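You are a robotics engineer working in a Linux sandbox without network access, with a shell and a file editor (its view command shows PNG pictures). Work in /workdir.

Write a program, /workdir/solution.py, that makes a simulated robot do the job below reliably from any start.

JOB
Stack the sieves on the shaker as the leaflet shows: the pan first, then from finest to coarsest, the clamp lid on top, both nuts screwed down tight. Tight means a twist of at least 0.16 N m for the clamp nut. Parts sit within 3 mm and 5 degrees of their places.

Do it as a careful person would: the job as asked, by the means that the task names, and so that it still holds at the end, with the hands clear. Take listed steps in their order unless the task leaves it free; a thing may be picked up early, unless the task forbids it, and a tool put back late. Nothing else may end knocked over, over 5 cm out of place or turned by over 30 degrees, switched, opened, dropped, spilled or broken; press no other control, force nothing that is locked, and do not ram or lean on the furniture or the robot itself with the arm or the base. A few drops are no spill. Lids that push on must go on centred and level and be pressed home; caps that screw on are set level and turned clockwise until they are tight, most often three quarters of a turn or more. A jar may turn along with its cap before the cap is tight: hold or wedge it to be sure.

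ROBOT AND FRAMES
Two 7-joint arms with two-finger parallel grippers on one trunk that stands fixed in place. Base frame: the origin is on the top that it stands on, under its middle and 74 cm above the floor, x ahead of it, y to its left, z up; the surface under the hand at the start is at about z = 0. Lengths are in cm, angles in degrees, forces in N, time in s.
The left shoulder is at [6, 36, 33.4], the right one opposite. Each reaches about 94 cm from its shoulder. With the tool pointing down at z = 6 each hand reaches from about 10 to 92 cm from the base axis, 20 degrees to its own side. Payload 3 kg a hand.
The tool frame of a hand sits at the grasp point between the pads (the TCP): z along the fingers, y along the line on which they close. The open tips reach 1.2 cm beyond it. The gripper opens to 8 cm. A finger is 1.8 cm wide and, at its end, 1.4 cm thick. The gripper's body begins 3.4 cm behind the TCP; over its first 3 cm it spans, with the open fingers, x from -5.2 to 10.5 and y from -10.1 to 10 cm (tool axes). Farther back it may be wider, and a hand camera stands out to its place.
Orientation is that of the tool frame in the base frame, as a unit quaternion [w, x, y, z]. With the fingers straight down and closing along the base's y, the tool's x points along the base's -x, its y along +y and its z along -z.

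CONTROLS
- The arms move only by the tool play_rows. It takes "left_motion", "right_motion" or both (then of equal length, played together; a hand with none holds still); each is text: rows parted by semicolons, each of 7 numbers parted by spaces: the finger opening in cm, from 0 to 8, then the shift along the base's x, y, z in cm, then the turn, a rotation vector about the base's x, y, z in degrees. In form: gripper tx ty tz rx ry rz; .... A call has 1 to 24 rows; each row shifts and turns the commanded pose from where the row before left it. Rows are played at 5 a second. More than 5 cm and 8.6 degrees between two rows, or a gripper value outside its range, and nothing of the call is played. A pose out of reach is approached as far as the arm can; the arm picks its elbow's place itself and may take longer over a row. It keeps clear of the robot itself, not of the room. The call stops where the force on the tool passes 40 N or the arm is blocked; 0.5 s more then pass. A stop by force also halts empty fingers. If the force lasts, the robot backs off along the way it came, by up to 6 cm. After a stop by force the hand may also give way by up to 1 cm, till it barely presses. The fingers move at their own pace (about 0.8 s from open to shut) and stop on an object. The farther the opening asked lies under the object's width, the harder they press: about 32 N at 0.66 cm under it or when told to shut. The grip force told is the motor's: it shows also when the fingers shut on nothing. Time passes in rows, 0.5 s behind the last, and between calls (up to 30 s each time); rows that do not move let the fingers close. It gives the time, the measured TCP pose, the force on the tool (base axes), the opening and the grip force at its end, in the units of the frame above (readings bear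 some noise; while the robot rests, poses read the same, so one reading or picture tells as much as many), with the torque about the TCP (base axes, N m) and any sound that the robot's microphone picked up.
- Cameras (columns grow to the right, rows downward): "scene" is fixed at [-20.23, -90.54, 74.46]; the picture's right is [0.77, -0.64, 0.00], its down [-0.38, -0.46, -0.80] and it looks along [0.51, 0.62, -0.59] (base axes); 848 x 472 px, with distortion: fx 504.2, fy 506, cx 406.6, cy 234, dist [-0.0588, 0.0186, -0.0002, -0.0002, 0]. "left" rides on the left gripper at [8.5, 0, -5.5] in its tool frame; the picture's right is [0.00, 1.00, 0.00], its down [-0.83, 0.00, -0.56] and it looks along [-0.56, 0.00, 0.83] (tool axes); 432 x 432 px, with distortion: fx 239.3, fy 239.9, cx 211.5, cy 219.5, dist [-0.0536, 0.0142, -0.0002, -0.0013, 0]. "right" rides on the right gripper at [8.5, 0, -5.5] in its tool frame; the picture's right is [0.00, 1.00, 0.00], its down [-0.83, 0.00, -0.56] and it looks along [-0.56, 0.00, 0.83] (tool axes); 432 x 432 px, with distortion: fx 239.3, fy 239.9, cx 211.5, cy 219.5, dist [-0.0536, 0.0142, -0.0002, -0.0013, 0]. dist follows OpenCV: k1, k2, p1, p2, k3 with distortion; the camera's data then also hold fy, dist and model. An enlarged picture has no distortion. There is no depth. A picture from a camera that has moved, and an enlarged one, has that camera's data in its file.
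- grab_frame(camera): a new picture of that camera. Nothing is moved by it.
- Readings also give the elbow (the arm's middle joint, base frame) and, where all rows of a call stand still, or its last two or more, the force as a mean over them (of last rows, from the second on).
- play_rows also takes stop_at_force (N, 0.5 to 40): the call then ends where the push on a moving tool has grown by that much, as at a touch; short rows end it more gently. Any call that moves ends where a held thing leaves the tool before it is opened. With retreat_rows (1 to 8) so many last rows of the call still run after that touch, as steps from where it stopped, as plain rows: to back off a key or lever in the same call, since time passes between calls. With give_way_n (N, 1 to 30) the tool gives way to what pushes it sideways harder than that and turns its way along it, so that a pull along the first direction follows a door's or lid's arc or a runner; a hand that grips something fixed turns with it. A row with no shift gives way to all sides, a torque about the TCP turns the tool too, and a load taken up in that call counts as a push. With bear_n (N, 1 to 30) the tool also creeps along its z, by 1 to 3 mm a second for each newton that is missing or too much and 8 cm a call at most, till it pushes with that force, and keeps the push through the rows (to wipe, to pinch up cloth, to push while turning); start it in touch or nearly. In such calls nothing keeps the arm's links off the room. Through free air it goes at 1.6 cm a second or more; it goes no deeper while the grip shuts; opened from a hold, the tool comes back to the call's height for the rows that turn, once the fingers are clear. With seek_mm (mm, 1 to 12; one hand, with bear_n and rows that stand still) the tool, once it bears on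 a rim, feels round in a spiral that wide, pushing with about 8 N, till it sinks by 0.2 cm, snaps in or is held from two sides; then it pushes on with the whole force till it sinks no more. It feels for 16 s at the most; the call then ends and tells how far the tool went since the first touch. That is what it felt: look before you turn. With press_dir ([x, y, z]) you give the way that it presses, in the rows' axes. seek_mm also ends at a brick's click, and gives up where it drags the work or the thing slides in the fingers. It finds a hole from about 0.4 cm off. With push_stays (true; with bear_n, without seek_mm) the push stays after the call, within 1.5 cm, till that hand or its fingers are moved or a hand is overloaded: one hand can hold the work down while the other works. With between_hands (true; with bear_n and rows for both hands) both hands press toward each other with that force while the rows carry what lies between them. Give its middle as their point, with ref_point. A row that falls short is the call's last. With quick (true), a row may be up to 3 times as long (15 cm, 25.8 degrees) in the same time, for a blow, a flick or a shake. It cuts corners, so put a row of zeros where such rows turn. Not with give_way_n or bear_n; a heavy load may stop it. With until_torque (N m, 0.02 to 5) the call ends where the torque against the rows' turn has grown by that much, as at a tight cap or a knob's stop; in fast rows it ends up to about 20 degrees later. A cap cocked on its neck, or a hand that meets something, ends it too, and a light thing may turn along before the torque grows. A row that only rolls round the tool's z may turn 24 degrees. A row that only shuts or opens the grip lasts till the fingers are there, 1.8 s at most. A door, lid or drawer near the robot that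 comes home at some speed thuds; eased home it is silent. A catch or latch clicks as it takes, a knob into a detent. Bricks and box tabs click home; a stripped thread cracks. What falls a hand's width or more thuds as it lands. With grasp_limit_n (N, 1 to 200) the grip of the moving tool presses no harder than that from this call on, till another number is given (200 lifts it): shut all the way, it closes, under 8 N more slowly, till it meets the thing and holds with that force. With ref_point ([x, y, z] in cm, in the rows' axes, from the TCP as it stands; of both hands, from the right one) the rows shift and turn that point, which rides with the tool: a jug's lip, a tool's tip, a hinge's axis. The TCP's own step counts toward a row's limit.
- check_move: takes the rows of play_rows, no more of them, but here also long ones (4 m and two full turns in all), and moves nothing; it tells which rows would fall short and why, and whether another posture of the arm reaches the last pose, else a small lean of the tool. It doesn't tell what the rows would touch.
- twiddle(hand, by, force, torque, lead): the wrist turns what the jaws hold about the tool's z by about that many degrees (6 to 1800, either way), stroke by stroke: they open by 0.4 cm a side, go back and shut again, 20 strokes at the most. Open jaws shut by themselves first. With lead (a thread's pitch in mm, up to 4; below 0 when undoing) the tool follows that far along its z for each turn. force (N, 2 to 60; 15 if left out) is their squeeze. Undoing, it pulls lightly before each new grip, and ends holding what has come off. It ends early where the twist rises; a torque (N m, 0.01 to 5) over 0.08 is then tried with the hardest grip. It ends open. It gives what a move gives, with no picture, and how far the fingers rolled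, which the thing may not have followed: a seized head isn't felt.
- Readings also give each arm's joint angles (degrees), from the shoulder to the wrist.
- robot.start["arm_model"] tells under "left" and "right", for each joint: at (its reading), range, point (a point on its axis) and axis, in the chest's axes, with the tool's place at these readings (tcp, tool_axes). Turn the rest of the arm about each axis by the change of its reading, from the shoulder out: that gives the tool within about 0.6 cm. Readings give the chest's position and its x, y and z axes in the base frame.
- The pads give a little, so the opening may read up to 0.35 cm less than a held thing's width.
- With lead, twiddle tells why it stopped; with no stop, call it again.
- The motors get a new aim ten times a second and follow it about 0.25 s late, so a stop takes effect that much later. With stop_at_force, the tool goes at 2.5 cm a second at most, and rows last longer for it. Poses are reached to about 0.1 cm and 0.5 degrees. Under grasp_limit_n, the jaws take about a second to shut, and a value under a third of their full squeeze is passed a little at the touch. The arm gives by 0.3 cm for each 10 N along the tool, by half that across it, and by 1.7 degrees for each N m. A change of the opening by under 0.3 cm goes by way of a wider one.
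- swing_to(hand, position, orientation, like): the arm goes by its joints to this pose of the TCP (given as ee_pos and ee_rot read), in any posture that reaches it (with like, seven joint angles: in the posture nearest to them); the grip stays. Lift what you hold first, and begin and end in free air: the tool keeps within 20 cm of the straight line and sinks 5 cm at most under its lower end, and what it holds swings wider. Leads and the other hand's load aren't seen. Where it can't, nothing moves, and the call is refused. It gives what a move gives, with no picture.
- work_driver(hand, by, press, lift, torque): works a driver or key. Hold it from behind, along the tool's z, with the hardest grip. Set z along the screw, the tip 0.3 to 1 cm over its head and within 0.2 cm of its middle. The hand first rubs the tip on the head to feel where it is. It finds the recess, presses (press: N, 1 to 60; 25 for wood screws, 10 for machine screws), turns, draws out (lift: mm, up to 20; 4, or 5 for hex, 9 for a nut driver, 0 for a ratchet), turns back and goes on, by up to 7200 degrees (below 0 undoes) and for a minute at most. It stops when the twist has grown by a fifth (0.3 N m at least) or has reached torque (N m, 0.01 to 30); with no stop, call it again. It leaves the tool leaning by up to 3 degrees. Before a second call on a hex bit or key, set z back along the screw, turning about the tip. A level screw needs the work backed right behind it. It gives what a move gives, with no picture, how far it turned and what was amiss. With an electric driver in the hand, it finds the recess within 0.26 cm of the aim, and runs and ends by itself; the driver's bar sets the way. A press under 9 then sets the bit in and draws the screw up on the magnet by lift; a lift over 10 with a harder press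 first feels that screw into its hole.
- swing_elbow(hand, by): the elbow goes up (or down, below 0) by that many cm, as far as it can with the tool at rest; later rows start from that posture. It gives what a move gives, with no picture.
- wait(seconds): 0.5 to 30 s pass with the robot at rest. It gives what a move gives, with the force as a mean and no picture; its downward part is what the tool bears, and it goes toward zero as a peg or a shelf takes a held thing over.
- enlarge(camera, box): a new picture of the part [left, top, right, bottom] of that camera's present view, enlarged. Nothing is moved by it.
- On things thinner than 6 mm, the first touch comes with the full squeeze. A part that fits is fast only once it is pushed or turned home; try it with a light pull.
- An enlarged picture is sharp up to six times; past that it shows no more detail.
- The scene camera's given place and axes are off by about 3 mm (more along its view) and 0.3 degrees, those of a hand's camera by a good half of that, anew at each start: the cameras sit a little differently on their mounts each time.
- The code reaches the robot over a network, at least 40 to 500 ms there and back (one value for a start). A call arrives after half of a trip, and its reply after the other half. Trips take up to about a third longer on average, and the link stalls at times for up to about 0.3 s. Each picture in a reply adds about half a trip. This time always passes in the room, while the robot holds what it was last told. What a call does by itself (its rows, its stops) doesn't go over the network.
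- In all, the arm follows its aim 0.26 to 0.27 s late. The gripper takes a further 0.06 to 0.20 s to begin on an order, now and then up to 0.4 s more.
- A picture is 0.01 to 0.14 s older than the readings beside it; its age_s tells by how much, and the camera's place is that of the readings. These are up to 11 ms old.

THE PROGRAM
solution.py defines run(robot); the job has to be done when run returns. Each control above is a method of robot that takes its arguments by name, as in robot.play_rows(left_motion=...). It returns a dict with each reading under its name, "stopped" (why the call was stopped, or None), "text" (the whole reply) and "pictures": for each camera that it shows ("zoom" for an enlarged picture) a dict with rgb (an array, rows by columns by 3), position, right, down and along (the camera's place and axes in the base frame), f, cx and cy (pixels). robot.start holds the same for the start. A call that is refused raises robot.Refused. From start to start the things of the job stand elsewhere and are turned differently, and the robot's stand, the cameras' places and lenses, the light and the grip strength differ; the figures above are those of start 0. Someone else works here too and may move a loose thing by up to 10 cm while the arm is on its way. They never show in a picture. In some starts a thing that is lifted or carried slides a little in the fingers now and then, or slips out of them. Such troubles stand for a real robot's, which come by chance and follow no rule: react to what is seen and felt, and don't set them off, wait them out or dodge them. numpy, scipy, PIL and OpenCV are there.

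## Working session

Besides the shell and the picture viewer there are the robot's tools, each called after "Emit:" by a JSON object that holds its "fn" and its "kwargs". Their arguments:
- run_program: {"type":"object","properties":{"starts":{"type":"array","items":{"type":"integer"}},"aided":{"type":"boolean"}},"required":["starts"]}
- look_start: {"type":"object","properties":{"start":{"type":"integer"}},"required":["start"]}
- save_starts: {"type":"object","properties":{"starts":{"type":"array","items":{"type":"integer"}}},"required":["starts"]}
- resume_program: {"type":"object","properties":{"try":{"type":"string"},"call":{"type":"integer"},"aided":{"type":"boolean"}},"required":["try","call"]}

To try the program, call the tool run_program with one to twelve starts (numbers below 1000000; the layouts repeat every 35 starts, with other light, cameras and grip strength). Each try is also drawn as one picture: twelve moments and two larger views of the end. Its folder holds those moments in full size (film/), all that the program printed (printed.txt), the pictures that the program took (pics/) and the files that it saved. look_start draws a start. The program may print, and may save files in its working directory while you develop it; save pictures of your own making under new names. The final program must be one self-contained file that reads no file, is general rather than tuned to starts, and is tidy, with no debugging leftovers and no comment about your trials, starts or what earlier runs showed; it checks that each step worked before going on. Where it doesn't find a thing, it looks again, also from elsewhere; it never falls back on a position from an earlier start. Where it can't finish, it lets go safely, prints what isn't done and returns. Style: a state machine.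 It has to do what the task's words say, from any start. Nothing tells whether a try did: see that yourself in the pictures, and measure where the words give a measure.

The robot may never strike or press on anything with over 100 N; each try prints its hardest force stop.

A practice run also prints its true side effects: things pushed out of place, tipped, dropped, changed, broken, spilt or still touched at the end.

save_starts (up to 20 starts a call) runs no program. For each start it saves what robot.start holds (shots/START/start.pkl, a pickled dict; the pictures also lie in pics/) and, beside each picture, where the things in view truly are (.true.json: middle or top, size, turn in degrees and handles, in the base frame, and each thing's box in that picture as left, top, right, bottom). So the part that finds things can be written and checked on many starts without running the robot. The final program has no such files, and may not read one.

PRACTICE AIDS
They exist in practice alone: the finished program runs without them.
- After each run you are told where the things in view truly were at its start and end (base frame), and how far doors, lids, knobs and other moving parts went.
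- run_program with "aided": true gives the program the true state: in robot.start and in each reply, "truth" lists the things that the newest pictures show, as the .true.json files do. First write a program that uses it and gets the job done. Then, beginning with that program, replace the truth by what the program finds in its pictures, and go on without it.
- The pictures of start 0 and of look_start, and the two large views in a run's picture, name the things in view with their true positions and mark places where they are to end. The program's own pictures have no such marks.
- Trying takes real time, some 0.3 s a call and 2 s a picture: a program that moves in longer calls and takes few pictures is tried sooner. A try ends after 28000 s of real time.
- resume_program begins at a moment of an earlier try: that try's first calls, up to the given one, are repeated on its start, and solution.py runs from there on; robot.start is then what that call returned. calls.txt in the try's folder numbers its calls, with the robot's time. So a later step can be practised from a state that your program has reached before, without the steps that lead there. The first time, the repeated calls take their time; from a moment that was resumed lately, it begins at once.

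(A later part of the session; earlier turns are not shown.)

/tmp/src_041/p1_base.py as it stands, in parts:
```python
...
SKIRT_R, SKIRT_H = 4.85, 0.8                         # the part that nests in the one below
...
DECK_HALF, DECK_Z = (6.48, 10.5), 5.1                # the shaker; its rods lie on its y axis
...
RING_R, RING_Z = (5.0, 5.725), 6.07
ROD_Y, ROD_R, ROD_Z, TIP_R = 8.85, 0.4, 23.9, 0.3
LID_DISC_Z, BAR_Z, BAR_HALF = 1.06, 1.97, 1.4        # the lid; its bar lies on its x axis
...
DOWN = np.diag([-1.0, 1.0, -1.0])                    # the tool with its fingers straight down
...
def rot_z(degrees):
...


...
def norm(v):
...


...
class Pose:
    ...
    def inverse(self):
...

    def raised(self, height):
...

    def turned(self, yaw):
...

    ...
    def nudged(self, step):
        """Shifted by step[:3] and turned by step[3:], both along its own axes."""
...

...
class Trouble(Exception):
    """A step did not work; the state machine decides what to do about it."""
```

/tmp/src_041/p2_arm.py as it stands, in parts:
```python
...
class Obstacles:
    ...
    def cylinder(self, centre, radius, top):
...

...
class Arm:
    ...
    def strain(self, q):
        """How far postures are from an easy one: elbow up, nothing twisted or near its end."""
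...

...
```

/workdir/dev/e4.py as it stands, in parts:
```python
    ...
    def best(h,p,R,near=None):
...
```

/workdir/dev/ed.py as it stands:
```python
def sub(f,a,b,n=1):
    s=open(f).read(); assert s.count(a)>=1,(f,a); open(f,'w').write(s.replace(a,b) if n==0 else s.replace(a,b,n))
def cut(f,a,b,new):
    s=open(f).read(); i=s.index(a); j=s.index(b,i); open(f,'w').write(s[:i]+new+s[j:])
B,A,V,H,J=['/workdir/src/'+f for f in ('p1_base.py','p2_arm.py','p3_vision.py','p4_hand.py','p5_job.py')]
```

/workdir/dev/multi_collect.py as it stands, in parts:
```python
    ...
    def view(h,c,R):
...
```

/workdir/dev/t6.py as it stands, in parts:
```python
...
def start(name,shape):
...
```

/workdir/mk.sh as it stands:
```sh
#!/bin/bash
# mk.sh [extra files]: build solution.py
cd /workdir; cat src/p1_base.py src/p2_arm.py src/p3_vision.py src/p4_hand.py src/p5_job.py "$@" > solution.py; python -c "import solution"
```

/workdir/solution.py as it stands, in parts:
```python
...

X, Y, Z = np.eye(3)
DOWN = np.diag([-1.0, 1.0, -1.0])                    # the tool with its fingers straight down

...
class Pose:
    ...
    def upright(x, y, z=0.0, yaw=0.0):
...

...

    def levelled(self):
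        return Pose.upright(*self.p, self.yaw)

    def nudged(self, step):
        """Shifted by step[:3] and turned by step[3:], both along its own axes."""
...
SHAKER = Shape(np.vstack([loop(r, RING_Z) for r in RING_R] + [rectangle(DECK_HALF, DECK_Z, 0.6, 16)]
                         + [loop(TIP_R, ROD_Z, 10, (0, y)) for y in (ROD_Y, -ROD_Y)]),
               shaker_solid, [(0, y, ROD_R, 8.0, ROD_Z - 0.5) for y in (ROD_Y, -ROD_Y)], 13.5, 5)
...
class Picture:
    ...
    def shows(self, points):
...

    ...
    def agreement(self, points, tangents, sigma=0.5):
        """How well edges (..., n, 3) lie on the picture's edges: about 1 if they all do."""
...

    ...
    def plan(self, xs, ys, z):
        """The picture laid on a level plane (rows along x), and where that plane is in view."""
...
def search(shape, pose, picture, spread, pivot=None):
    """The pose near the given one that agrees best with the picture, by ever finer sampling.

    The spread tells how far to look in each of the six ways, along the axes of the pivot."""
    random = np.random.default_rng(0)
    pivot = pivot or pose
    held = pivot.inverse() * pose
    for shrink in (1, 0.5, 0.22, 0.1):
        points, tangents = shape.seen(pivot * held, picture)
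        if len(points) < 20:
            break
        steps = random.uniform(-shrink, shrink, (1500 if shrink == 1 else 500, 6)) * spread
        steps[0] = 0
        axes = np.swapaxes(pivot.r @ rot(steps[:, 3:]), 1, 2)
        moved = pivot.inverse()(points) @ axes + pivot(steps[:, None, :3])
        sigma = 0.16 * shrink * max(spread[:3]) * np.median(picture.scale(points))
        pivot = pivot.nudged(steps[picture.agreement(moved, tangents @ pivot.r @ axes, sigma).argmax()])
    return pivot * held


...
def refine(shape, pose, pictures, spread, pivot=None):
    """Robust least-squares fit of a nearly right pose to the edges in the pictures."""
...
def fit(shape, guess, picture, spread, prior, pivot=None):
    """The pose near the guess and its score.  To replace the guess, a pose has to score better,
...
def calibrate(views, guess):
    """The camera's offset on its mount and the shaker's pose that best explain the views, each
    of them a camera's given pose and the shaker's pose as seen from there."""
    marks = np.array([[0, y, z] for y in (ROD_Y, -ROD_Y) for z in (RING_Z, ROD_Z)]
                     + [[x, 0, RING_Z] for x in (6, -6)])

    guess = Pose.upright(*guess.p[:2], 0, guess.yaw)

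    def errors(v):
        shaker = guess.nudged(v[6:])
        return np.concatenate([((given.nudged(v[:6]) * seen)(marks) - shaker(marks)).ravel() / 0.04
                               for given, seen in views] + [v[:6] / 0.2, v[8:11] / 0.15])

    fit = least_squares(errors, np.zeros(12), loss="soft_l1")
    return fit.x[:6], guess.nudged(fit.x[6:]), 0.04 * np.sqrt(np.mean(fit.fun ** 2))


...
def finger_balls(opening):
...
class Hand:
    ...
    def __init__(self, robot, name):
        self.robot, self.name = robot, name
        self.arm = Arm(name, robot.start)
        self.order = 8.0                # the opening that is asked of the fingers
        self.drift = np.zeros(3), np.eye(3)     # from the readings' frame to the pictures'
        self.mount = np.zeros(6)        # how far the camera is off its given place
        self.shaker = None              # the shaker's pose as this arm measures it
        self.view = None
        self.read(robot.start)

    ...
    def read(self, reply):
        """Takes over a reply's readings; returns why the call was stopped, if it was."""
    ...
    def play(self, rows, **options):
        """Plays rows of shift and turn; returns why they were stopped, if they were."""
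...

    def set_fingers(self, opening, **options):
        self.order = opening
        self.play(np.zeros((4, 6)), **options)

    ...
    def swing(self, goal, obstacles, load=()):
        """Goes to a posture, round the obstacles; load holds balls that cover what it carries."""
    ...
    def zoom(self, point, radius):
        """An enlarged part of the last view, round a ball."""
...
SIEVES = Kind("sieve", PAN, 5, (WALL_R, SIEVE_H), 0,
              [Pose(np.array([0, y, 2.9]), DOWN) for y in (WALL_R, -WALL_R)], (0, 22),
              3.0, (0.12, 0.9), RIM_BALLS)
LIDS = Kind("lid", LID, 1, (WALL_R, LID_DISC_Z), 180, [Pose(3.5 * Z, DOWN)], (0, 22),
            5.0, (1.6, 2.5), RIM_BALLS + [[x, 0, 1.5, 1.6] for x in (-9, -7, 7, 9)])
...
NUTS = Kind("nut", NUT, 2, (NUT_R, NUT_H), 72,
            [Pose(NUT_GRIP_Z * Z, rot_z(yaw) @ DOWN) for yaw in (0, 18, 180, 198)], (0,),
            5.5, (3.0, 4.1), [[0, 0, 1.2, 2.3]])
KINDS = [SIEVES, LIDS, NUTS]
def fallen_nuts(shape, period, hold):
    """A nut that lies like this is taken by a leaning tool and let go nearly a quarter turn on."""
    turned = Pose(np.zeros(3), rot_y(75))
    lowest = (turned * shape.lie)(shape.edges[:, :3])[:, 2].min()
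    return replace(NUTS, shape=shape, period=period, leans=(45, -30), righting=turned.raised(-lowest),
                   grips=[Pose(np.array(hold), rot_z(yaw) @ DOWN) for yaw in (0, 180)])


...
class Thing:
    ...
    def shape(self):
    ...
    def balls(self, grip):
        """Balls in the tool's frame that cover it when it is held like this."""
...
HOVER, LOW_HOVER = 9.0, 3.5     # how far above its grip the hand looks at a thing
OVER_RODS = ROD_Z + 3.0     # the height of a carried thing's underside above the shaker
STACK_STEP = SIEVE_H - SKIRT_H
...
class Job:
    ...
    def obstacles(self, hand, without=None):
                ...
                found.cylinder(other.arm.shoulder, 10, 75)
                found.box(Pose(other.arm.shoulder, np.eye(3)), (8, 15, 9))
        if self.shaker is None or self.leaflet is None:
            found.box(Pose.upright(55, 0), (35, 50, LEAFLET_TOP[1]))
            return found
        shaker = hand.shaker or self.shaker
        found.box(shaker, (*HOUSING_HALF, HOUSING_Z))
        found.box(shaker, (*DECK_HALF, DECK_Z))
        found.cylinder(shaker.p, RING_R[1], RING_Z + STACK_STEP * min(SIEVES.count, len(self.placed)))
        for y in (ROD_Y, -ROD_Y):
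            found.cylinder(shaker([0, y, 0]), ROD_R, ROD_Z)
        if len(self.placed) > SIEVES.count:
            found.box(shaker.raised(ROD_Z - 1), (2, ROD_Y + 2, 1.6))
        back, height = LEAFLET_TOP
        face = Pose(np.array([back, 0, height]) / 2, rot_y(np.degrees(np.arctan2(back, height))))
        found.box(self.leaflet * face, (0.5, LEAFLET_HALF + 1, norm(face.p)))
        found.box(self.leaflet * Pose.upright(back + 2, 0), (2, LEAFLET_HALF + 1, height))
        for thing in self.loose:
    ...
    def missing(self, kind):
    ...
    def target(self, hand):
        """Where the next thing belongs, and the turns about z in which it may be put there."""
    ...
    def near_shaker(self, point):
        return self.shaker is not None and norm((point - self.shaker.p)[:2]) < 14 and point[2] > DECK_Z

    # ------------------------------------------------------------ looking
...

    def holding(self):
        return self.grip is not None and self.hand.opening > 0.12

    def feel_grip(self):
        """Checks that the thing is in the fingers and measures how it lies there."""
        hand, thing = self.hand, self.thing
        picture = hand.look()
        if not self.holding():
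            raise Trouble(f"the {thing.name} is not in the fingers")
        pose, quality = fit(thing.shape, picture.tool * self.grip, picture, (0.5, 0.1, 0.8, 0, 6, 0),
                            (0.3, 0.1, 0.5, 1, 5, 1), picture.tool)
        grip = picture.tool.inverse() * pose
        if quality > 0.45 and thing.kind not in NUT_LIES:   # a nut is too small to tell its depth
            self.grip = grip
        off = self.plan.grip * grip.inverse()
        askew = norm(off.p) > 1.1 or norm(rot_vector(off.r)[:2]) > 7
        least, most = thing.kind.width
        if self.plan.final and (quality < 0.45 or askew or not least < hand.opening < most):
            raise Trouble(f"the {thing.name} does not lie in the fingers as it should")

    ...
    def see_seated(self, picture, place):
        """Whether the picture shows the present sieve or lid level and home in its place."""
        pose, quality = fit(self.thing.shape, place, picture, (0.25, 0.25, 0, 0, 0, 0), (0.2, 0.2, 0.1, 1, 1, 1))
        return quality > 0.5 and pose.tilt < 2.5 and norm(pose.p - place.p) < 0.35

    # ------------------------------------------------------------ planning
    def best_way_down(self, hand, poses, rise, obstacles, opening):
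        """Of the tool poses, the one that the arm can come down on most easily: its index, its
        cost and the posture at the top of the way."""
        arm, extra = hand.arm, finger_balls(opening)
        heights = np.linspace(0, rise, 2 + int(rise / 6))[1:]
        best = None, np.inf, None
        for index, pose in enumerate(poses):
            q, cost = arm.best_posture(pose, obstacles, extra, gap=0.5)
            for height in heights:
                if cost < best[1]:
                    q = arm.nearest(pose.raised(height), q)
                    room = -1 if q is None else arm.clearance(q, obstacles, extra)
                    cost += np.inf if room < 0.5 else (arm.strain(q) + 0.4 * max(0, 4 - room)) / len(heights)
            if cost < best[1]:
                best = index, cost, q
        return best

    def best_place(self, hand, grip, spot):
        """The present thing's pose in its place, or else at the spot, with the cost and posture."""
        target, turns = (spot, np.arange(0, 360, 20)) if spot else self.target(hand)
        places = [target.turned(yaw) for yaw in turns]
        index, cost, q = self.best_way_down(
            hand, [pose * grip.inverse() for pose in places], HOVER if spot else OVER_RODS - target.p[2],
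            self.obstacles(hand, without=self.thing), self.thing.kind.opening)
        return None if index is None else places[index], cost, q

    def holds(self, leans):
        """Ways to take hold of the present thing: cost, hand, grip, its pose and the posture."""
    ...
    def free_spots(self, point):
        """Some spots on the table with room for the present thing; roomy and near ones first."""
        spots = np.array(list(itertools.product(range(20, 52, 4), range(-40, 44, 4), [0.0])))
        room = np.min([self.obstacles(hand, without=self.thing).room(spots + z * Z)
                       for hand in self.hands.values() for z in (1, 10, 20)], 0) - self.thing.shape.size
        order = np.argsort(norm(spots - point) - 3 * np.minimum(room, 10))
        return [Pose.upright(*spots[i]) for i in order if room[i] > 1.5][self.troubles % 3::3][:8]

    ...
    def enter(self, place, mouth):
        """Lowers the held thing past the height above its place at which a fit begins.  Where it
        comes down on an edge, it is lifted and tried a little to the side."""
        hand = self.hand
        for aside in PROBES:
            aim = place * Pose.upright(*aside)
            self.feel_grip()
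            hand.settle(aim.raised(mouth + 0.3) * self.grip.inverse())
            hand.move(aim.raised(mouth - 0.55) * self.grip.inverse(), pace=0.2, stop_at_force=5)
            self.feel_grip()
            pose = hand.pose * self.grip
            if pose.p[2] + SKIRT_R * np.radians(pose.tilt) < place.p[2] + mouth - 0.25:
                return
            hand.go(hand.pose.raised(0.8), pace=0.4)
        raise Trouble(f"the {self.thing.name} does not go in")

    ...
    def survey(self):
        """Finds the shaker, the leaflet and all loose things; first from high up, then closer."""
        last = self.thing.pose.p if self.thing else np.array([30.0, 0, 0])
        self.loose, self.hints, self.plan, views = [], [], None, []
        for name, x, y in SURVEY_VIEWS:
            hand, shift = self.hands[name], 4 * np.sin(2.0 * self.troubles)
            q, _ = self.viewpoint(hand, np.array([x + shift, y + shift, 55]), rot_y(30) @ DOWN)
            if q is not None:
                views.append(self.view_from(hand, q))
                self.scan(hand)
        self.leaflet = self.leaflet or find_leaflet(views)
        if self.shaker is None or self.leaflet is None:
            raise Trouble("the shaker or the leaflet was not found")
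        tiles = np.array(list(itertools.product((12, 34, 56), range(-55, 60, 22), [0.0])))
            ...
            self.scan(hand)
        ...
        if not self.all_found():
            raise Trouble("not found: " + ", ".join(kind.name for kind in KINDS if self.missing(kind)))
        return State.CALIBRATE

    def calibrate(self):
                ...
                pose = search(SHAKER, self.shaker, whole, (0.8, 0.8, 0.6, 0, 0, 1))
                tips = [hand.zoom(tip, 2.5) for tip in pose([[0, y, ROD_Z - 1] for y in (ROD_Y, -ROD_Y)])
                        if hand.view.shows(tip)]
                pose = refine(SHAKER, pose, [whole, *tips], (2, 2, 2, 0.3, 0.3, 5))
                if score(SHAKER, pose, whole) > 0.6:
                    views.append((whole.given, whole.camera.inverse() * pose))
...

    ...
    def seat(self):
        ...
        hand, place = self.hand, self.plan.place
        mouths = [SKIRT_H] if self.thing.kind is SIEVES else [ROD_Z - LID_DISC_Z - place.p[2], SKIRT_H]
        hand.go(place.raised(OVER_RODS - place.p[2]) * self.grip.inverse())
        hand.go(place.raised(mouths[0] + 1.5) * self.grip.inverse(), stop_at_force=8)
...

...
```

```bash
cd /workdir && cat > /tmp/e.py <<'EOF'
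exec(open('dev/ed.py').read())
sub(V,'''        pivot = pivot.nudged(steps[picture.agreement(moved, tangents @ pivot.r @ axes, sigma).argmax()])
''','''        best = picture.agreement(moved, tangents @ pivot.r @ axes, sigma).argmax()
        pivot = pivot.nudged(steps[best])
''')
sub(V,'''                     + [[x, 0, RING_Z] for x in (6, -6)])

    guess''','''                     + [[x, 0, RING_Z] for x in (6, -6)])
    guess''')
sub(V,'''    fit = least_squares(errors, np.zeros(12), loss="soft_l1")
    return fit.x[:6], guess.nudged(fit.x[6:]), 0.04 * np.sqrt(np.mean(fit.fun ** 2))''','''    best = least_squares(errors, np.zeros(12), loss="soft_l1")
    return best.x[:6], guess.nudged(best.x[6:]), 0.04 * np.sqrt(np.mean(best.fun ** 2))''')
sub(J,'''    return replace(NUTS, shape=shape, period=period, leans=(45, -30), righting=turned.raised(-lowest),
                   grips=[Pose(np.array(hold), rot_z(yaw) @ DOWN) for yaw in (0, 180)])''','''    grips = [Pose(np.array(hold), rot_z(yaw) @ DOWN) for yaw in (0, 180)]
    return replace(NUTS, shape=shape, period=period, grips=grips, leans=(45, -30),
                   righting=turned.raised(-lowest))''')
sub(J,'''        found.cylinder(shaker.p, RING_R[1], RING_Z + STACK_STEP * min(SIEVES.count, len(self.placed)))
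''','''        stacked = min(SIEVES.count, len(self.placed))
        found.cylinder(shaker.p, RING_R[1], RING_Z + STACK_STEP * stacked)
''')
sub(J,'''        return self.shaker is not None and norm((point - self.shaker.p)[:2]) < 14 and point[2] > DECK_Z
''','''        return self.shaker and norm((point - self.shaker.p)[:2]) < 14 and point[2] > DECK_Z
''')
sub(J,'''        pose, quality = fit(thing.shape, picture.tool * self.grip, picture, (0.5, 0.1, 0.8, 0, 6, 0),
                            (0.3, 0.1, 0.5, 1, 5, 1), picture.tool)''','''        pose, quality = fit(thing.shape, picture.tool * self.grip, picture,
                            (0.5, 0.1, 0.8, 0, 6, 0), (0.3, 0.1, 0.5, 1, 5, 1), picture.tool)''')
sub(J,'''        pose, quality = fit(self.thing.shape, place, picture, (0.25, 0.25, 0, 0, 0, 0), (0.2, 0.2, 0.1, 1, 1, 1))
''','''        pose, quality = fit(self.thing.shape, place, picture,
                            (0.25, 0.25, 0, 0, 0, 0), (0.2, 0.2, 0.1, 1, 1, 1))
''')
sub(J,'''                    cost += np.inf if room < 0.5 else (arm.strain(q) + 0.4 * max(0, 4 - room)) / len(heights)
''','''                    effort = np.inf if room < 0.5 else arm.strain(q) + 0.4 * max(0, 4 - room)
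                    cost += effort / len(heights)
''')
sub(J,'''        index, cost, q = self.best_way_down(
            hand, [pose * grip.inverse() for pose in places], HOVER if spot else OVER_RODS - target.p[2],
            self.obstacles(hand, without=self.thing), self.thing.kind.opening)
''','''        rise = HOVER if spot else OVER_RODS - target.p[2]
        index, cost, q = self.best_way_down(hand, [pose * grip.inverse() for pose in places], rise)
''')
sub(J,'''            index, cost, q = self.best_way_down(
                hand, [pose * grip.inverse() for pose in picks], HOVER,
                self.obstacles(hand, without=thing), kind.opening)
            if index is not None:
                yield cost + 0.3 * (hand is not self.hand) + abs(lean) / 30, hand, grip, picks[index], q
''','''            tools = [pose * grip.inverse() for pose in picks]
            index, cost, q = self.best_way_down(hand, tools, HOVER)
            if index is not None:
                cost += 0.3 * (hand is not self.hand) + abs(lean) / 30
                yield cost, hand, grip, picks[index], q
''')
sub(J,'def best_way_down(self, hand, poses, rise, obstacles, opening):','def best_way_down(self, hand, poses, rise):')
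sub(J,'''        arm, extra = hand.arm, finger_balls(opening)
''','''        arm, extra = hand.arm, finger_balls(self.thing.kind.opening)
        obstacles = self.obstacles(hand, without=self.thing)
''')
sub(J,'''for z in (1, 10, 20)], 0) - self.thing.shape.size
''','''for z in (1, 10, 20)], 0)
        room -= self.thing.shape.size
''')
sub(J,'''            raise Trouble("not found: " + ", ".join(kind.name for kind in KINDS if self.missing(kind)))
''','''            names = [kind.name for kind in KINDS if self.missing(kind)]
            raise Trouble("not found: " + ", ".join(names))
''')
sub(J,'''                tips = [hand.zoom(tip, 2.5) for tip in pose([[0, y, ROD_Z - 1] for y in (ROD_Y, -ROD_Y)])
                        if hand.view.shows(tip)]
                pose = refine(SHAKER, pose, [whole, *tips], (2, 2, 2, 0.3, 0.3, 5))
''','''                tips = pose([[0, y, ROD_Z - 1] for y in (ROD_Y, -ROD_Y)])
                details = [hand.zoom(tip, 2.5) for tip in tips if hand.view.shows(tip)]
                pose = refine(SHAKER, pose, [whole, *details], (2, 2, 2, 0.3, 0.3, 5))
''')
sub(J,'''        hand = self.hand
        hand.swing(self.plan.place_q, self.obstacles(hand, without=self.thing), self.thing.balls(self.grip))
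''','''        obstacles = self.obstacles(self.hand, without=self.thing)
        self.hand.swing(self.plan.place_q, obstacles, self.thing.balls(self.grip))
''')
sub(J,'''        mouths = [SKIRT_H] if self.thing.kind is SIEVES else [ROD_Z - LID_DISC_Z - place.p[2], SKIRT_H]
''','''        onto_rods = ROD_Z - LID_DISC_Z - place.p[2]
        mouths = [onto_rods, SKIRT_H] if self.thing.kind is LIDS else [SKIRT_H]
''')
sub(H,'''    def set_fingers(self, opening, **options):
        self.order = opening
        self.play(np.zeros((4, 6)), **options)''','''    def set_fingers(self, opening):
        self.order = opening
        self.play(np.zeros((4, 6)))''')
sub(H,'''        self.view = None
''','''        self.view = None                # the camera's last picture
        self.barrel = 0.0               # its lens's first coefficient of distortion
''')
sub(J,'''    def holding(self):
''','''    def holding(self):
''')
EOF
python /tmp/e.py; ./mk.sh; awk 'length>100{print FILENAME":"FNR": "$0}' solution.py; python - <<'EOF'
import ast,re,collections
s=open('/workdir/solution.py').read()
t=ast.parse(s)
names=collections.Counter(re.findall(r'[A-Za-z_][A-Za-z_0-9]*',s))
print([n for n,c in names.items() if c==1 and any(isinstance(x,(ast.FunctionDef,ast.ClassDef)) and x.name==n or isinstance(x,ast.Name) and x.id==n and isinstance(x.ctx,ast.Store) or isinstance(x,ast.Attribute) and x.attr==n and isinstance(x.ctx,ast.Store) or isinstance(x,ast.alias) and x.name==n for x in ast.walk(t))])
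print(len(s.splitlines()), [m.start() for m in re.finditer(r'\n\n\n\n',s)])
EOF
tail -3 src/p1_base.py | cat -A | tail -4; head -3 src/p2_arm.py | cut -c1-60; tail -3 src/p2_arm.py | cat -A
```

```text
['numpy', 'X', 'Y', '__mul__', '__call__', 'levelled']
1512 [13992]
    """A step did not work; the state machine decides what to do about it."""$
$
$
# ----------------------------------------------------------
class Obstacles:
    """Upright cylinders and boxes on the table, and a limit
        return stops[2::2]$
$
$
```

```bash
cd /workdir && cat > /tmp/e.py <<'EOF'
exec(open('dev/ed.py').read())
sub(B,'X, Y, Z = np.eye(3)\n','Z = np.array([0.0, 0.0, 1.0])\n')
sub(B,'''    def levelled(self):
        return Pose.upright(*self.p, self.yaw)

''','')
for f in (B,A,V,H,J):
    s=open(f).read().strip('\n'); open(f,'w').write(('' if f==B else '\n\n')+s+'\n')
EOF
python /tmp/e.py; ./mk.sh; python -c "
import re; s=open('solution.py').read(); print([m.start() for m in re.finditer(r'\n\n\n\n',s)])"; ./mk.sh dev/debug.py && rm -f log.txt; rm -rf /tmp/src_042; cp -r src /tmp/src_042
```

```text
[]
```

Emit:
{"fn": "run_program", "kwargs": {"starts": [35,37,39,40,41,43,44,45,47,58,63,52]}}

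```text
start 35: the program ran to its end; ended at 1045 s after 516 calls; force stops 0; side effects: none; picture: runs/042_start35/film.png
truly, at the start (base frame, cm): sieve pan middle [19.5, -21.3, 1.9], turned -130.0 degrees; finest sieve middle [28.7, 24.0, 1.9], turned 113.0 degrees; fine sieve middle [43.4, -34.3, 1.9], turned 100.0 degrees; coarse sieve middle [18.6, -1.5, 1.9], turned 116.0 degrees; coarsest sieve middle [18.7, -54.2, 1.9], turned 140.0 degrees; clamp lid middle [50.0, 15.2, 2.1], turned 68.0 degrees; clamp nut middle [46.3, -61.1, 1.0], turned 87.0 degrees; clamp nut middle [45.3, -46.8, 1.0], turned -25.0 degrees; leaflet middle [63.5, -23.4, 13.3], turned -94.0 degrees
truly, at the end (base frame, cm): sieve pan middle [35.0, -15.0, 7.2], turned 0.0 degrees; finest sieve middle [35.0, -15.0, 10.2], turned -178.0 degrees; fine sieve middle [35.0, -14.9, 13.2], turned -175.0 degrees; coarse sieve middle [35.1, -15.0, 16.2], turned 81.0 degrees; coarsest sieve middle [35.0, -15.0, 19.2], turned -165.0 degrees; clamp lid middle [34.9, -15.1, 22.4], turned -90.0 degrees; clamp nut middle [34.9, -24.0, 23.4], turned -110.0 degrees; clamp nut middle [35.0, -6.4, 23.4], turned -84.0 degrees
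The stack is built and clamped.

start 37: the program ran to its end; ended at 972 s after 721 calls; force stops 0; side effects: none; picture: runs/042_start37/film.png
truly, at the start (base frame, cm): sieve pan middle [32.3, -12.9, 1.9], turned 56.0 degrees; finest sieve middle [19.9, 41.9, 1.9], turned 110.0 degrees; fine sieve middle [47.4, -20.5, 1.9], turned 82.0 degrees; coarse sieve middle [14.9, 22.3, 1.9], turned -95.0 degrees; coarsest sieve middle [27.3, -37.7, 1.9], turned 162.0 degrees; clamp lid middle [44.8, 26.0, 2.1], turned -58.0 degrees; clamp nut middle [38.7, -38.9, 1.0], turned 44.0 degrees; clamp nut middle [45.8, -3.1, 1.0], turned 170.0 degrees; leaflet middle [66.9, 5.0, 13.3], turned -90.0 degrees
truly, at the end (base frame, cm): sieve pan middle [35.0, 4.9, 7.2], turned 50.0 degrees; finest sieve middle [19.9, 41.9, 1.9], turned 110.0 degrees; fine sieve middle [47.4, -20.5, 1.9], turned 82.0 degrees; coarse sieve middle [14.9, 22.3, 1.9], turned -95.0 degrees; coarsest sieve middle [27.3, -37.7, 1.9], turned 162.0 degrees; clamp lid middle [44.8, 26.0, 2.1], turned -58.0 degrees; clamp nut middle [38.7, -38.9, 1.0], turned 44.0 degrees; clamp nut middle [45.8, -3.1, 1.0], turned 170.0 degrees
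APPROACH: the left hand did not get through: it fell short
APPROACH: the left hand did not get through: it fell short
APPROACH: the left hand did not get through: it fell short
APPROACH: the left hand did not get through: it fell short
APPROACH: the left hand did not get through: it fell short
APPROACH: the left hand did not get through: it fell short
APPROACH: the left hand did not get through: it fell short
APPROACH: the left hand did not get through: it fell short
APPROACH: the left hand did not get through: it fell short
Not done: the finest sieve, the second sieve, the third sieve, the coarsest sieve, the lid, the first nut, the second nut

start 39: the program ran to its end; ended at 1148 s after 596 calls; force stops 2, the hardest at 44 N; side effects: none; picture: runs/042_start39/film.png
truly, at the start (base frame, cm): sieve pan middle [17.0, 11.2, 1.9], turned 149.0 degrees; finest sieve middle [26.1, 46.0, 1.9], turned 178.0 degrees; fine sieve middle [45.2, -10.5, 1.9], turned 91.0 degrees; coarse sieve middle [22.7, 29.7, 1.9], turned 92.0 degrees; coarsest sieve middle [14.5, -12.3, 1.9], turned 11.0 degrees; clamp lid middle [43.3, 38.8, 2.1], turned -95.0 degrees; clamp nut middle [53.8, -41.2, 1.0], turned 175.0 degrees; clamp nut middle [34.8, -19.9, 1.0], turned 93.0 degrees; leaflet middle [66.0, 15.2, 13.3], turned -93.0 degrees
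truly, at the end (base frame, cm): sieve pan middle [35.1, 10.0, 7.2], turned 33.0 degrees; finest sieve middle [35.1, 10.1, 10.2], turned 111.0 degrees; fine sieve middle [35.0, 10.0, 13.2], turned 113.0 degrees; coarse sieve middle [35.1, 10.0, 16.2], turned 164.0 degrees; coarsest sieve middle [35.1, 10.0, 19.2], turned -17.0 degrees; clamp lid middle [35.1, 9.9, 22.4], turned 90.0 degrees; clamp nut middle [35.0, 1.4, 23.4], turned 97.0 degrees; clamp nut middle [34.9, 18.6, 23.4], turned -117.0 degrees
GRASP: the sieve with wires 3.0 mm apart is not where it was
START_NUT: the nut does not go onto its rod
CARRY: the right arm was stopped (stopped (right hand): the force on the tool passed its limit at 44 N (the readings are from after the stop); the commanded pose is now the measured one)
CARRY: the right arm was stopped (stopped (right hand): the force on the tool passed its limit at 43 N (the readings are from after the stop); the commanded pose is now the measured one)
CARRY: the right arm was stopped (stopped (right hand): the held thing left the tool; the commanded pose is now the measured one)
The stack is built and clamped.

start 40: the program ran to its end; ended at 1074 s after 523 calls; force stops 0; side effects: none; picture: runs/042_start40/film.png
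truly, at the start (base frame, cm): sieve pan middle [14.1, 1.6, 1.9], turned 117.0 degrees; finest sieve middle [27.2, 56.8, 1.9], turned 145.0 degrees; fine sieve middle [44.5, -7.3, 1.9], turned -30.0 degrees; coarse sieve middle [29.9, 32.1, 1.9], turned -103.0 degrees; coarsest sieve middle [18.2, -14.0, 1.9], turned 113.0 degrees; clamp lid middle [46.9, 40.6, 2.1], turned -95.0 degrees; clamp nut middle [44.4, -19.2, 1.0], turned -180.0 degrees; clamp nut middle [34.1, -21.0, 1.0], turned -120.0 degrees; leaflet middle [66.3, 10.1, 13.3], turned -90.0 degrees
truly, at the end (base frame, cm): sieve pan middle [35.1, 10.0, 7.2], turned 153.0 degrees; finest sieve middle [35.1, 10.0, 10.2], turned 20.0 degrees; fine sieve middle [35.0, 10.0, 13.2], turned -143.0 degrees; coarse sieve middle [35.0, 9.9, 16.2], turned -107.0 degrees; coarsest sieve middle [35.0, 9.9, 19.2], turned 38.0 degrees; clamp lid middle [35.0, 10.0, 22.4], turned 90.0 degrees; clamp nut middle [34.8, 1.1, 23.4], turned -156.0 degrees; clamp nut middle [35.2, 18.9, 23.4], turned 24.0 degrees
GRASP: the right hand did not get through: the arm was blocked (hand on something outside)
The stack is built and clamped.

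start 41: the program ran to its end; ended at 1064 s after 530 calls; force stops 0; side effects: none; picture: runs/042_start41/film.png
truly, at the start (base frame, cm): sieve pan middle [16.0, 2.9, 1.9], turned -48.0 degrees; fine sieve middle [31.9, -27.6, 1.9], turned -121.0 degrees; coarse sieve middle [27.7, 43.9, 1.9], turned 56.0 degrees; coarsest sieve middle [14.6, -17.4, 1.9], turned -145.0 degrees; clamp lid middle [49.5, 47.6, 2.1], turned -89.0 degrees; clamp nut middle [31.1, -15.3, 1.0], turned 46.0 degrees; clamp nut middle [52.5, -17.5, 1.0], turned -167.0 degrees; leaflet middle [52.6, 9.7, 13.3], turned -84.0 degrees
truly, at the end (base frame, cm): sieve pan middle [30.0, 20.1, 7.2], turned -20.0 degrees; finest sieve middle [30.0, 20.0, 10.2], turned -155.0 degrees; fine sieve middle [30.0, 20.0, 13.2], turned -85.0 degrees; coarse sieve middle [30.1, 20.0, 16.2], turned -14.0 degrees; coarsest sieve middle [30.1, 20.0, 19.2], turned 158.0 degrees; clamp lid middle [30.0, 19.9, 22.4], turned 90.0 degrees; clamp nut middle [29.8, 28.8, 23.4], turned 168.0 degrees; clamp nut middle [30.2, 11.2, 23.4], turned 12.0 degrees
GRASP: the nut does not lie in the fingers as it should
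The stack is built and clamped.

start 43: the program ran to its end; ended at 1051 s after 481 calls; force stops 0; side effects: none; picture: runs/042_start43/film.png
truly, at the start (base frame, cm): sieve pan middle [50.7, -59.1, 1.9], turned -121.0 degrees; finest sieve middle [27.7, 20.2, 1.9], turned 9.0 degrees; fine sieve middle [26.8, -38.1, 1.9], turned -111.0 degrees; coarse sieve middle [17.6, 5.3, 1.9], turned 0.0 degrees; coarsest sieve middle [15.5, -56.0, 1.9], turned 33.0 degrees; clamp lid middle [50.2, 22.3, 2.1], turned -133.0 degrees; clamp nut middle [39.3, -56.8, 1.0], turned -110.0 degrees; clamp nut middle [42.1, -44.7, 1.0], turned 144.0 degrees; leaflet middle [65.6, -18.2, 13.3], turned -86.0 degrees
truly, at the end (base frame, cm): sieve pan middle [35.0, -14.9, 7.2], turned -140.0 degrees; finest sieve middle [35.0, -15.0, 10.2], turned 110.0 degrees; fine sieve middle [35.0, -14.9, 13.2], turned -62.0 degrees; coarse sieve middle [35.0, -14.9, 16.2], turned -23.0 degrees; coarsest sieve middle [35.0, -15.0, 19.2], turned 119.0 degrees; clamp lid middle [35.0, -15.1, 22.4], turned -90.0 degrees; clamp nut middle [35.2, -23.8, 23.4], turned -7.0 degrees; clamp nut middle [35.0, -6.4, 23.4], turned -84.0 degrees
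The stack is built and clamped.

start 44: the program ran to its end; ended at 1080 s after 553 calls; force stops 0; side effects: none; picture: runs/042_start44/film.png
truly, at the start (base frame, cm): sieve pan middle [21.7, -2.9, 1.9], turned 111.0 degrees; finest sieve middle [33.2, 45.3, 1.9], turned -35.0 degrees; fine sieve middle [44.1, -8.0, 1.9], turned 42.0 degrees; coarse sieve middle [12.2, 15.4, 1.9], turned -157.0 degrees; coarsest sieve middle [29.8, -28.5, 1.9], turned 173.0 degrees; clamp lid middle [55.5, 50.8, 2.1], turned -79.0 degrees; clamp nut middle [53.5, -26.2, 1.0], turned -43.0 degrees; clamp nut middle [32.2, -2.4, 1.0], turned 177.0 degrees; leaflet middle [67.0, 14.2, 13.3], turned -89.0 degrees
truly, at the end (base frame, cm): sieve pan middle [35.1, 14.9, 7.2], turned -138.0 degrees; finest sieve middle [35.0, 14.9, 10.2], turned -125.0 degrees; fine sieve middle [35.0, 15.0, 13.2], turned -179.0 degrees; coarse sieve middle [35.0, 14.9, 16.2], turned -114.0 degrees; coarsest sieve middle [35.0, 15.0, 19.2], turned 134.0 degrees; clamp lid middle [35.0, 14.9, 22.4], turned 90.0 degrees; clamp nut middle [34.9, 6.0, 23.4], turned -116.0 degrees; clamp nut middle [34.8, 23.8, 23.4], turned 168.0 degrees
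GRASP: the sieve with wires 11.1 mm apart is not in the fingers
The stack is built and clamped.

start 45: the program ran to its end; ended at 1053 s after 499 calls; force stops 0; side effects: none; picture: runs/042_start45/film.png
truly, at the start (base frame, cm): sieve pan middle [20.5, 2.6, 1.9], turned 8.0 degrees; finest sieve middle [18.3, 21.8, 1.9], turned -137.0 degrees; fine sieve middle [49.3, -10.8, 1.9], turned -94.0 degrees; coarse sieve middle [26.8, 39.0, 1.9], turned -179.0 degrees; coarsest sieve middle [20.5, -18.7, 1.9], turned -135.0 degrees; clamp lid middle [48.0, 47.8, 2.1], turned 90.0 degrees; clamp nut middle [42.3, -25.9, 1.0], turned 153.0 degrees; clamp nut middle [32.6, -28.8, 1.0], turned -85.0 degrees; leaflet middle [66.8, 21.3, 13.3], turned -91.0 degrees
truly, at the end (base frame, cm): sieve pan middle [35.0, 15.0, 7.2], turned 72.0 degrees; finest sieve middle [35.0, 15.1, 10.2], turned 92.0 degrees; fine sieve middle [35.0, 15.0, 13.2], turned 6.0 degrees; coarse sieve middle [35.1, 14.9, 16.2], turned -127.0 degrees; coarsest sieve middle [35.0, 14.9, 19.2], turned 159.0 degrees; clamp lid middle [35.1, 14.9, 22.4], turned 90.0 degrees; clamp nut middle [35.0, 23.6, 23.4], turned -84.0 degrees; clamp nut middle [35.0, 6.4, 23.4], turned 100.0 degrees
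GRASP: the right hand did not get through: the arm was blocked
The stack is built and clamped.

start 47: the program ran to its end; ended at 1063 s after 510 calls; force stops 0; side effects: none; picture: runs/042_start47/film.png
truly, at the start (base frame, cm): sieve pan middle [17.0, -10.5, 1.9], turned -65.0 degrees; finest sieve middle [21.2, 41.4, 1.9], turned -86.0 degrees; fine sieve middle [48.8, -30.1, 1.9], turned -61.0 degrees; coarse sieve middle [15.5, 23.5, 1.9], turned 105.0 degrees; coarsest sieve middle [23.4, -38.3, 1.9], turned -105.0 degrees; clamp lid middle [49.1, 43.0, 2.1], turned -87.0 degrees; clamp nut middle [37.6, -28.6, 1.0], turned -16.0 degrees; clamp nut middle [47.7, -44.8, 1.0], turned -39.0 degrees; leaflet middle [67.6, 4.1, 13.3], turned -90.0 degrees
truly, at the end (base frame, cm): sieve pan middle [35.0, 5.0, 7.2], turned 48.0 degrees; finest sieve middle [35.0, 5.1, 10.2], turned -110.0 degrees; fine sieve middle [35.0, 5.0, 13.2], turned 79.0 degrees; coarse sieve middle [35.0, 4.9, 16.2], turned 176.0 degrees; coarsest sieve middle [35.0, 4.9, 19.2], turned -132.0 degrees; clamp lid middle [35.0, 4.9, 22.4], turned -90.0 degrees; clamp nut middle [35.1, 14.0, 23.4], turned 60.0 degrees; clamp nut middle [35.1, -4.0, 23.4], turned -65.0 degrees
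The stack is built and clamped.

start 58: the program ran to its end; ended at 1118 s after 489 calls; force stops 0; side effects: none; picture: runs/042_start58/film.png
truly, at the start (base frame, cm): sieve pan middle [38.6, 0.0, 1.9], turned 148.0 degrees; fine sieve middle [43.7, 21.1, 1.9], turned -170.0 degrees; coarse sieve middle [32.2, 41.1, 1.9], turned -162.0 degrees; coarsest sieve middle [22.1, -20.0, 1.9], turned 165.0 degrees; clamp lid middle [44.3, 56.5, 2.1], turned -3.0 degrees; clamp nut middle [36.4, -16.6, 1.0], turned 85.0 degrees; clamp nut middle [43.5, -23.0, 1.0], turned 97.0 degrees; leaflet middle [62.5, 20.8, 13.3], turned -90.0 degrees
truly, at the end (base frame, cm): sieve pan middle [30.1, 20.0, 7.2], turned -165.0 degrees; finest sieve middle [30.0, 19.9, 10.2], turned -61.0 degrees; fine sieve middle [30.0, 19.9, 13.2], turned 125.0 degrees; coarse sieve middle [30.0, 20.0, 16.2], turned 143.0 degrees; coarsest sieve middle [30.0, 20.0, 19.2], turned 65.0 degrees; clamp lid middle [30.1, 20.0, 22.4], turned -90.0 degrees; clamp nut middle [30.2, 28.7, 23.4], turned -23.0 degrees; clamp nut middle [29.9, 11.1, 23.4], turned -136.0 degrees
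The stack is built and clamped.

start 63: the program ran to its end; ended at 1072 s after 537 calls; force stops 0; side effects: none; picture: runs/042_start63/film.png
truly, at the start (base frame, cm): sieve pan middle [18.4, -12.6, 1.9], turned 58.0 degrees; finest sieve middle [16.8, 49.1, 1.9], turned -88.0 degrees; fine sieve middle [37.4, -14.7, 1.9], turned -94.0 degrees; coarse sieve middle [26.8, 29.8, 1.9], turned 83.0 degrees; coarsest sieve middle [25.7, -41.7, 1.9], turned -175.0 degrees; clamp lid middle [43.1, 38.3, 2.1], turned 91.0 degrees; clamp nut middle [34.1, -29.1, 1.0], turned 136.0 degrees; clamp nut middle [43.4, 3.7, 1.0], turned 98.0 degrees; leaflet middle [59.4, 5.0, 13.3], turned -91.0 degrees
truly, at the end (base frame, cm): sieve pan middle [29.9, 9.9, 7.2], turned 92.0 degrees; finest sieve middle [30.0, 9.9, 10.2], turned -142.0 degrees; fine sieve middle [30.0, 10.1, 13.2], turned 62.0 degrees; coarse sieve middle [30.0, 10.0, 16.2], turned 72.0 degrees; coarsest sieve middle [29.9, 10.0, 19.2], turned -25.0 degrees; clamp lid middle [30.0, 9.9, 22.4], turned -90.0 degrees; clamp nut middle [30.0, 1.0, 23.4], turned -78.0 degrees; clamp nut middle [30.2, 18.8, 23.4], turned 8.0 degrees
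The stack is built and clamped.

start 52: the program ran to its end; ended at 1038 s after 483 calls; force stops 1, the hardest at 40 N; side effects: none; picture: runs/042_start52/film.png
truly, at the start (base frame, cm): sieve pan middle [26.7, -13.4, 1.9], turned 93.0 degrees; finest sieve middle [33.3, 46.2, 1.9], turned -171.0 degrees; fine sieve middle [40.3, -19.0, 1.9], turned -95.0 degrees; coarse sieve middle [16.3, 20.5, 1.9], turned -59.0 degrees; coarsest sieve middle [33.2, -35.4, 1.9], turned 62.0 degrees; clamp lid middle [53.6, 40.8, 2.1], turned 2.0 degrees; clamp nut middle [51.5, -18.1, 1.0], turned -27.0 degrees; clamp nut middle [55.2, -32.2, 1.0], turned -63.0 degrees; leaflet middle [67.1, 2.7, 13.3], turned -92.0 degrees
truly, at the end (base frame, cm): sieve pan middle [35.0, 4.9, 7.2], turned 102.0 degrees; finest sieve middle [35.0, 5.0, 10.2], turned -161.0 degrees; fine sieve middle [35.0, 5.0, 13.2], turned 1.0 degrees; coarse sieve middle [35.0, 5.0, 16.2], turned 12.0 degrees; coarsest sieve middle [35.0, 4.9, 19.2], turned -88.0 degrees; clamp lid middle [35.1, 5.0, 22.4], turned 90.0 degrees; clamp nut middle [35.1, -3.7, 23.4], turned 43.0 degrees; clamp nut middle [34.9, 13.7, 23.4], turned -136.0 degrees
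SEAT: the left hand did not get through: the force on the tool passed its limit at 40 N (the readings are from after the stop)
The stack is built and clamped.
```

```bash
cd /workdir && cat > ctx.sh <<'EOF'
#!/bin/bash
# ctx.sh run k before after [width]: log round the k-th trouble
f=runs/$1/log.txt; n=$(grep -n "^  !!" $f | sed -n "$2p" | cut -d: -f1); sed -n "$((n-$3)),$((n+$4))p" $f > /tmp/l.txt; sed -e 's/play_rows //; s/stopped in row/STOP row/; s/the force on the tool changed by as much as was asked.*/force/; s/(left hand)//; s/(right hand)//; s/stop_at_force/F/; s/, /,/g; s/  */ /g' /tmp/l.txt | awk '/^ err/{printf " %s",$0; next}{printf "\n%s",$0}' | cut -c1-${5:-220}; echo
EOF
chmod +x ctx.sh; ./ctx.sh 042_start37 1 14 0 600; grep "^  plan" runs/042_start37/log.txt | cut -c1-220 | tail -4; ./ctx.sh 042_start40 1 12 0 330; ./ctx.sh 042_start45 1 12 0 330
```

```text
 #167 207s swing_to l p[40.34,6.53,28.17] F[0.0,0.7,-0.1] T[0.04,0.03,-0.03] w7.96 q[50,-20,-14,154,54,32,4] ['head pan,tilt: [6.3,64.2]']
 #168 210s swing_to l p[43.97,27.11,18.4] F[0.9,0.9,0.0] T[-0.02,0.0,0.0] w7.96 q[50,-15,-31,160,106,5,37] ['head pan,tilt: [6.3,64.2]']
 refused swing_to [23.5 38.3 11.9] [ 55. -11. -52. 166. 156. -22. 70.] it found no way there; nothing moved
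 #169 211s swing_to l p[38.96,33.71,14.82] F[-0.3,0.4,-0.2] T[0.01,0.02,0.03] w7.96 q[46,-13,-32,163,120,-3,51] ['head pan,tilt: [6.3,64.2]']
 #170 212s swing_to l p[31.64,37.64,12.49] F[0.1,0.3,0.3] T[-0.03,0.02,0.01] w7.96 q[53,-12,-44,165,138,-13,61] ['head pan,tilt: [6.3,64.2]']
 refused swing_to [23.5 38.3 11.9] [ 55. -11. -52. 166. 156. -22. 70.] it found no way there; nothing moved
 #171 214s swing_to l p[28.92,38.28,12.01] F[-0.4,0.5,-0.1] T[-0.05,0.0,-0.01] w7.96 q[54,-12,-47,165,144,-16,65] ['head pan,tilt: [6.3,64.2]']
 #172 214s swing_to l p[26.19,38.52,11.82] F[-0.4,0.0,0.4] T[0.0,0.02,-0.02] w7.96 q[55,-11,-50,166,150,-19,68] ['head pan,tilt: [6.3,64.2]']
 refused swing_to [23.5 38.3 11.9] [ 55. -11. -52. 166. 156. -22. 70.] it found no way there; nothing moved
 #173 217s l {'F': 15} p[23.47,38.27,11.94] F[-0.1,-0.3,0.2] T[0.01,0.0,-0.01] w7.96 q[52,-11,-51,166,158,-22,68] ['head pan,tilt: [6.3,64.2]']  err [-0.05 -0. 0.06] [-0.32 -0.24 -0.15]
 fit aim SIEVE [19.87 42.04 0.05] moved [-0. 0.14 0.05] tilt 0.1 yaw -135 q 0.87
 #176 220s l {'F': 8} p[23.5,38.26,11.84] F[0.7,-0.4,-0.6] T[0.04,-0.03,-0.02] w2.98 q[52,-10,-51,166,158,-22,67] ["left hand out of reach,approached as far as the arm can: row 1 (row 1: the arm would meet the robot's body; short by 1.7 cm and 0.0 degrees)",'head pan,tilt: [6.3,64.2]']  err [-0.01 -0.14 5.43] [-0.34 -0.15 0.39]
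 !! approach Trouble('the left hand did not get through: it fell short')

  plan sieve with wires 1.6 mm apart left grip [ 0.   -5.12  2.9 ] pick [19.89 41.9   0.  ] r[  -0.   -0. -135.] [ 55. -11. -52. 166. 156. -22.  70.] place [34.99  5.01  8.32] r[  -0.1   -0.  -100. ] [ 48. -12.  -5. 137.
  plan sieve with wires 1.6 mm apart left grip [ 0.   -5.12  2.9 ] pick [19.9  42.05  0.  ] r[  -0.   -0. -135.] [ 55. -11. -53. 166. 156. -22.  70.] place [34.99  5.01  8.32] r[  -0.1   -0.  -100. ] [ 48. -12.  -5. 137.
  plan sieve with wires 1.6 mm apart left grip [ 0.   -5.12  2.9 ] pick [19.86 41.9   0.  ] r[  -0.   -0. -135.] [ 54. -11. -52. 167. 156. -22.  70.] place [34.99  5.01  8.32] r[  -0.1   -0.  -100. ] [ 48. -12.  -5. 137.
  plan sieve with wires 1.6 mm apart left grip [ 0.   -5.12  2.9 ] pick [19.89 42.06  0.  ] r[  -0.   -0. -135.] [ 55. -11. -53. 166. 156. -22.  70.] place [34.99  5.01  8.32] r[  -0.1   -0.  -100. ] [ 48. -12.  -5. 137.

 plan sieve with wires 5.6 mm apart right grip [ 0. -5.12 2.9 ] pick [29.88 31.98 0. ] r[ -0. -0. -135.] [ 67. 41. 0. 90. -0. 49. -158.] place [35.08 9.99 14.29] r[-0. -0.1 80.1] [ 70. -1. -7. 126. -0. 56. -17.] 2.2s
APPROACH begins after call 230
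 #231 316s swing_to r p[34.76,31.32,30.77] F[-0.5,-0.5,0.2] T[0.0,0.0,0.01] w8.0 q[64,26,4,90,-2,48,-157] 
 #232 317s swing_to r p[33.48,28.36,11.86] F[-0.5,0.5,0.5] T[0.04,0.03,0.04] w8.0 q[65,41,2,91,-2,48,-157] 
 fit aim SIEVE [30.01 32.1 0.07] moved [0.14 0.12 0.07] tilt 0.0 yaw -135 q 0.80
 #235 322s r {'F': 8} p[33.51,28.47,6.45] F[-0.2,-0.6,-0.6] T[0.0,0.01,0.01] w3.03 q[64,47,3,89,-3,44,-156] ['the right wrist leant on something,up to 6 N']  err [-0.01 -0.02 0.07] [-0.01 -0.15 0.28]
 pick [29.97 32.09 0. ] r[ -0. -0. -135.]
GRASP begins after call 235
 fit aim SIEVE [29.97 32.09 0. ] moved [0. 0. 0.] tilt 0.0 yaw -135 q 0.82
 #238 325s r {'F': 5} p[33.31,28.81,6.3] F[0.1,0.3,-0.3] T[0.05,0.03,-0.01] w3.03 q[64,47,3,89,-3,44,-156] ['the right wrist leant on something,up to 21 N','STOP row 3 : the arm was blocked (hand on something outside); the commanded pose is now the measured one']  err [-0.23 0.34 3.39] [ 0.28 -0.08 0.18]
 !! grasp Trouble('the right hand did not get through: the arm was blocked (hand on something outside)')

  err [-0.2 -0.17 0.04] [ 0.05 -0.02 -0.14]
 #231 317s r p[25.41,34.19,2.93] F[0.3,0.8,-0.2] T[0.02,0.02,0.03] w3.02 q[66,58,6,75,22,51,70] ['the right wrist leant on something,up to 13 N']  err [-0.11 0.11 0.06] [ 0.09 0.09 -0.02]
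 #232 318s r p[25.37,34.13,2.94] F[-1.2,0.5,-0.7] T[-0.04,0.02,-0.01] w3.02 q[66,58,6,76,22,51,70] ['the right wrist leant on something,up to 20 N']  err [-0.11 0.01 0.04] [0.07 0.05 0.1 ]
 #233 319s r p[25.49,34.14,2.79] F[0.6,0.7,-0.2] T[-0.01,-0.01,0.04] w3.02 q[66,58,6,75,21,52,70] ['the right wrist leant on something,up to 29 N']  err [ 0.03 0.04 -0.11] [-0.41 -0.13 0.15]
 #234 320s r p[25.49,34.18,2.86] F[-0.3,0.9,-0.1] T[0.08,-0.01,0.08] w0.46 q[66,58,6,75,21,51,70] ['the right wrist leant on something,up to 20 N']
 fit feel_grip SIEVE [26.6 39.07 0.11] moved [-0.24 0.09 0.16] tilt 0.0 yaw -15 q 0.88
 grip [-0.86 5.06 2.6 ] [-0.14 0.16 0.17] w 0.46 score 0
 #237 323s r p[25.3,33.93,3.14] F[-0.3,0.4,-0.9] T[-0.08,-0.05,-0.03] w0.43 q[66,57,6,76,21,52,70] ['the right wrist leant on something,up to 29 N','STOP row 3 : the arm was blocked; the commanded pose is now the measured one']  err [-0.23 -0.13 -8.77] [-0.67 0.22 -0.03]
 !! grasp Trouble('the right hand did not get through: the arm was blocked')
```

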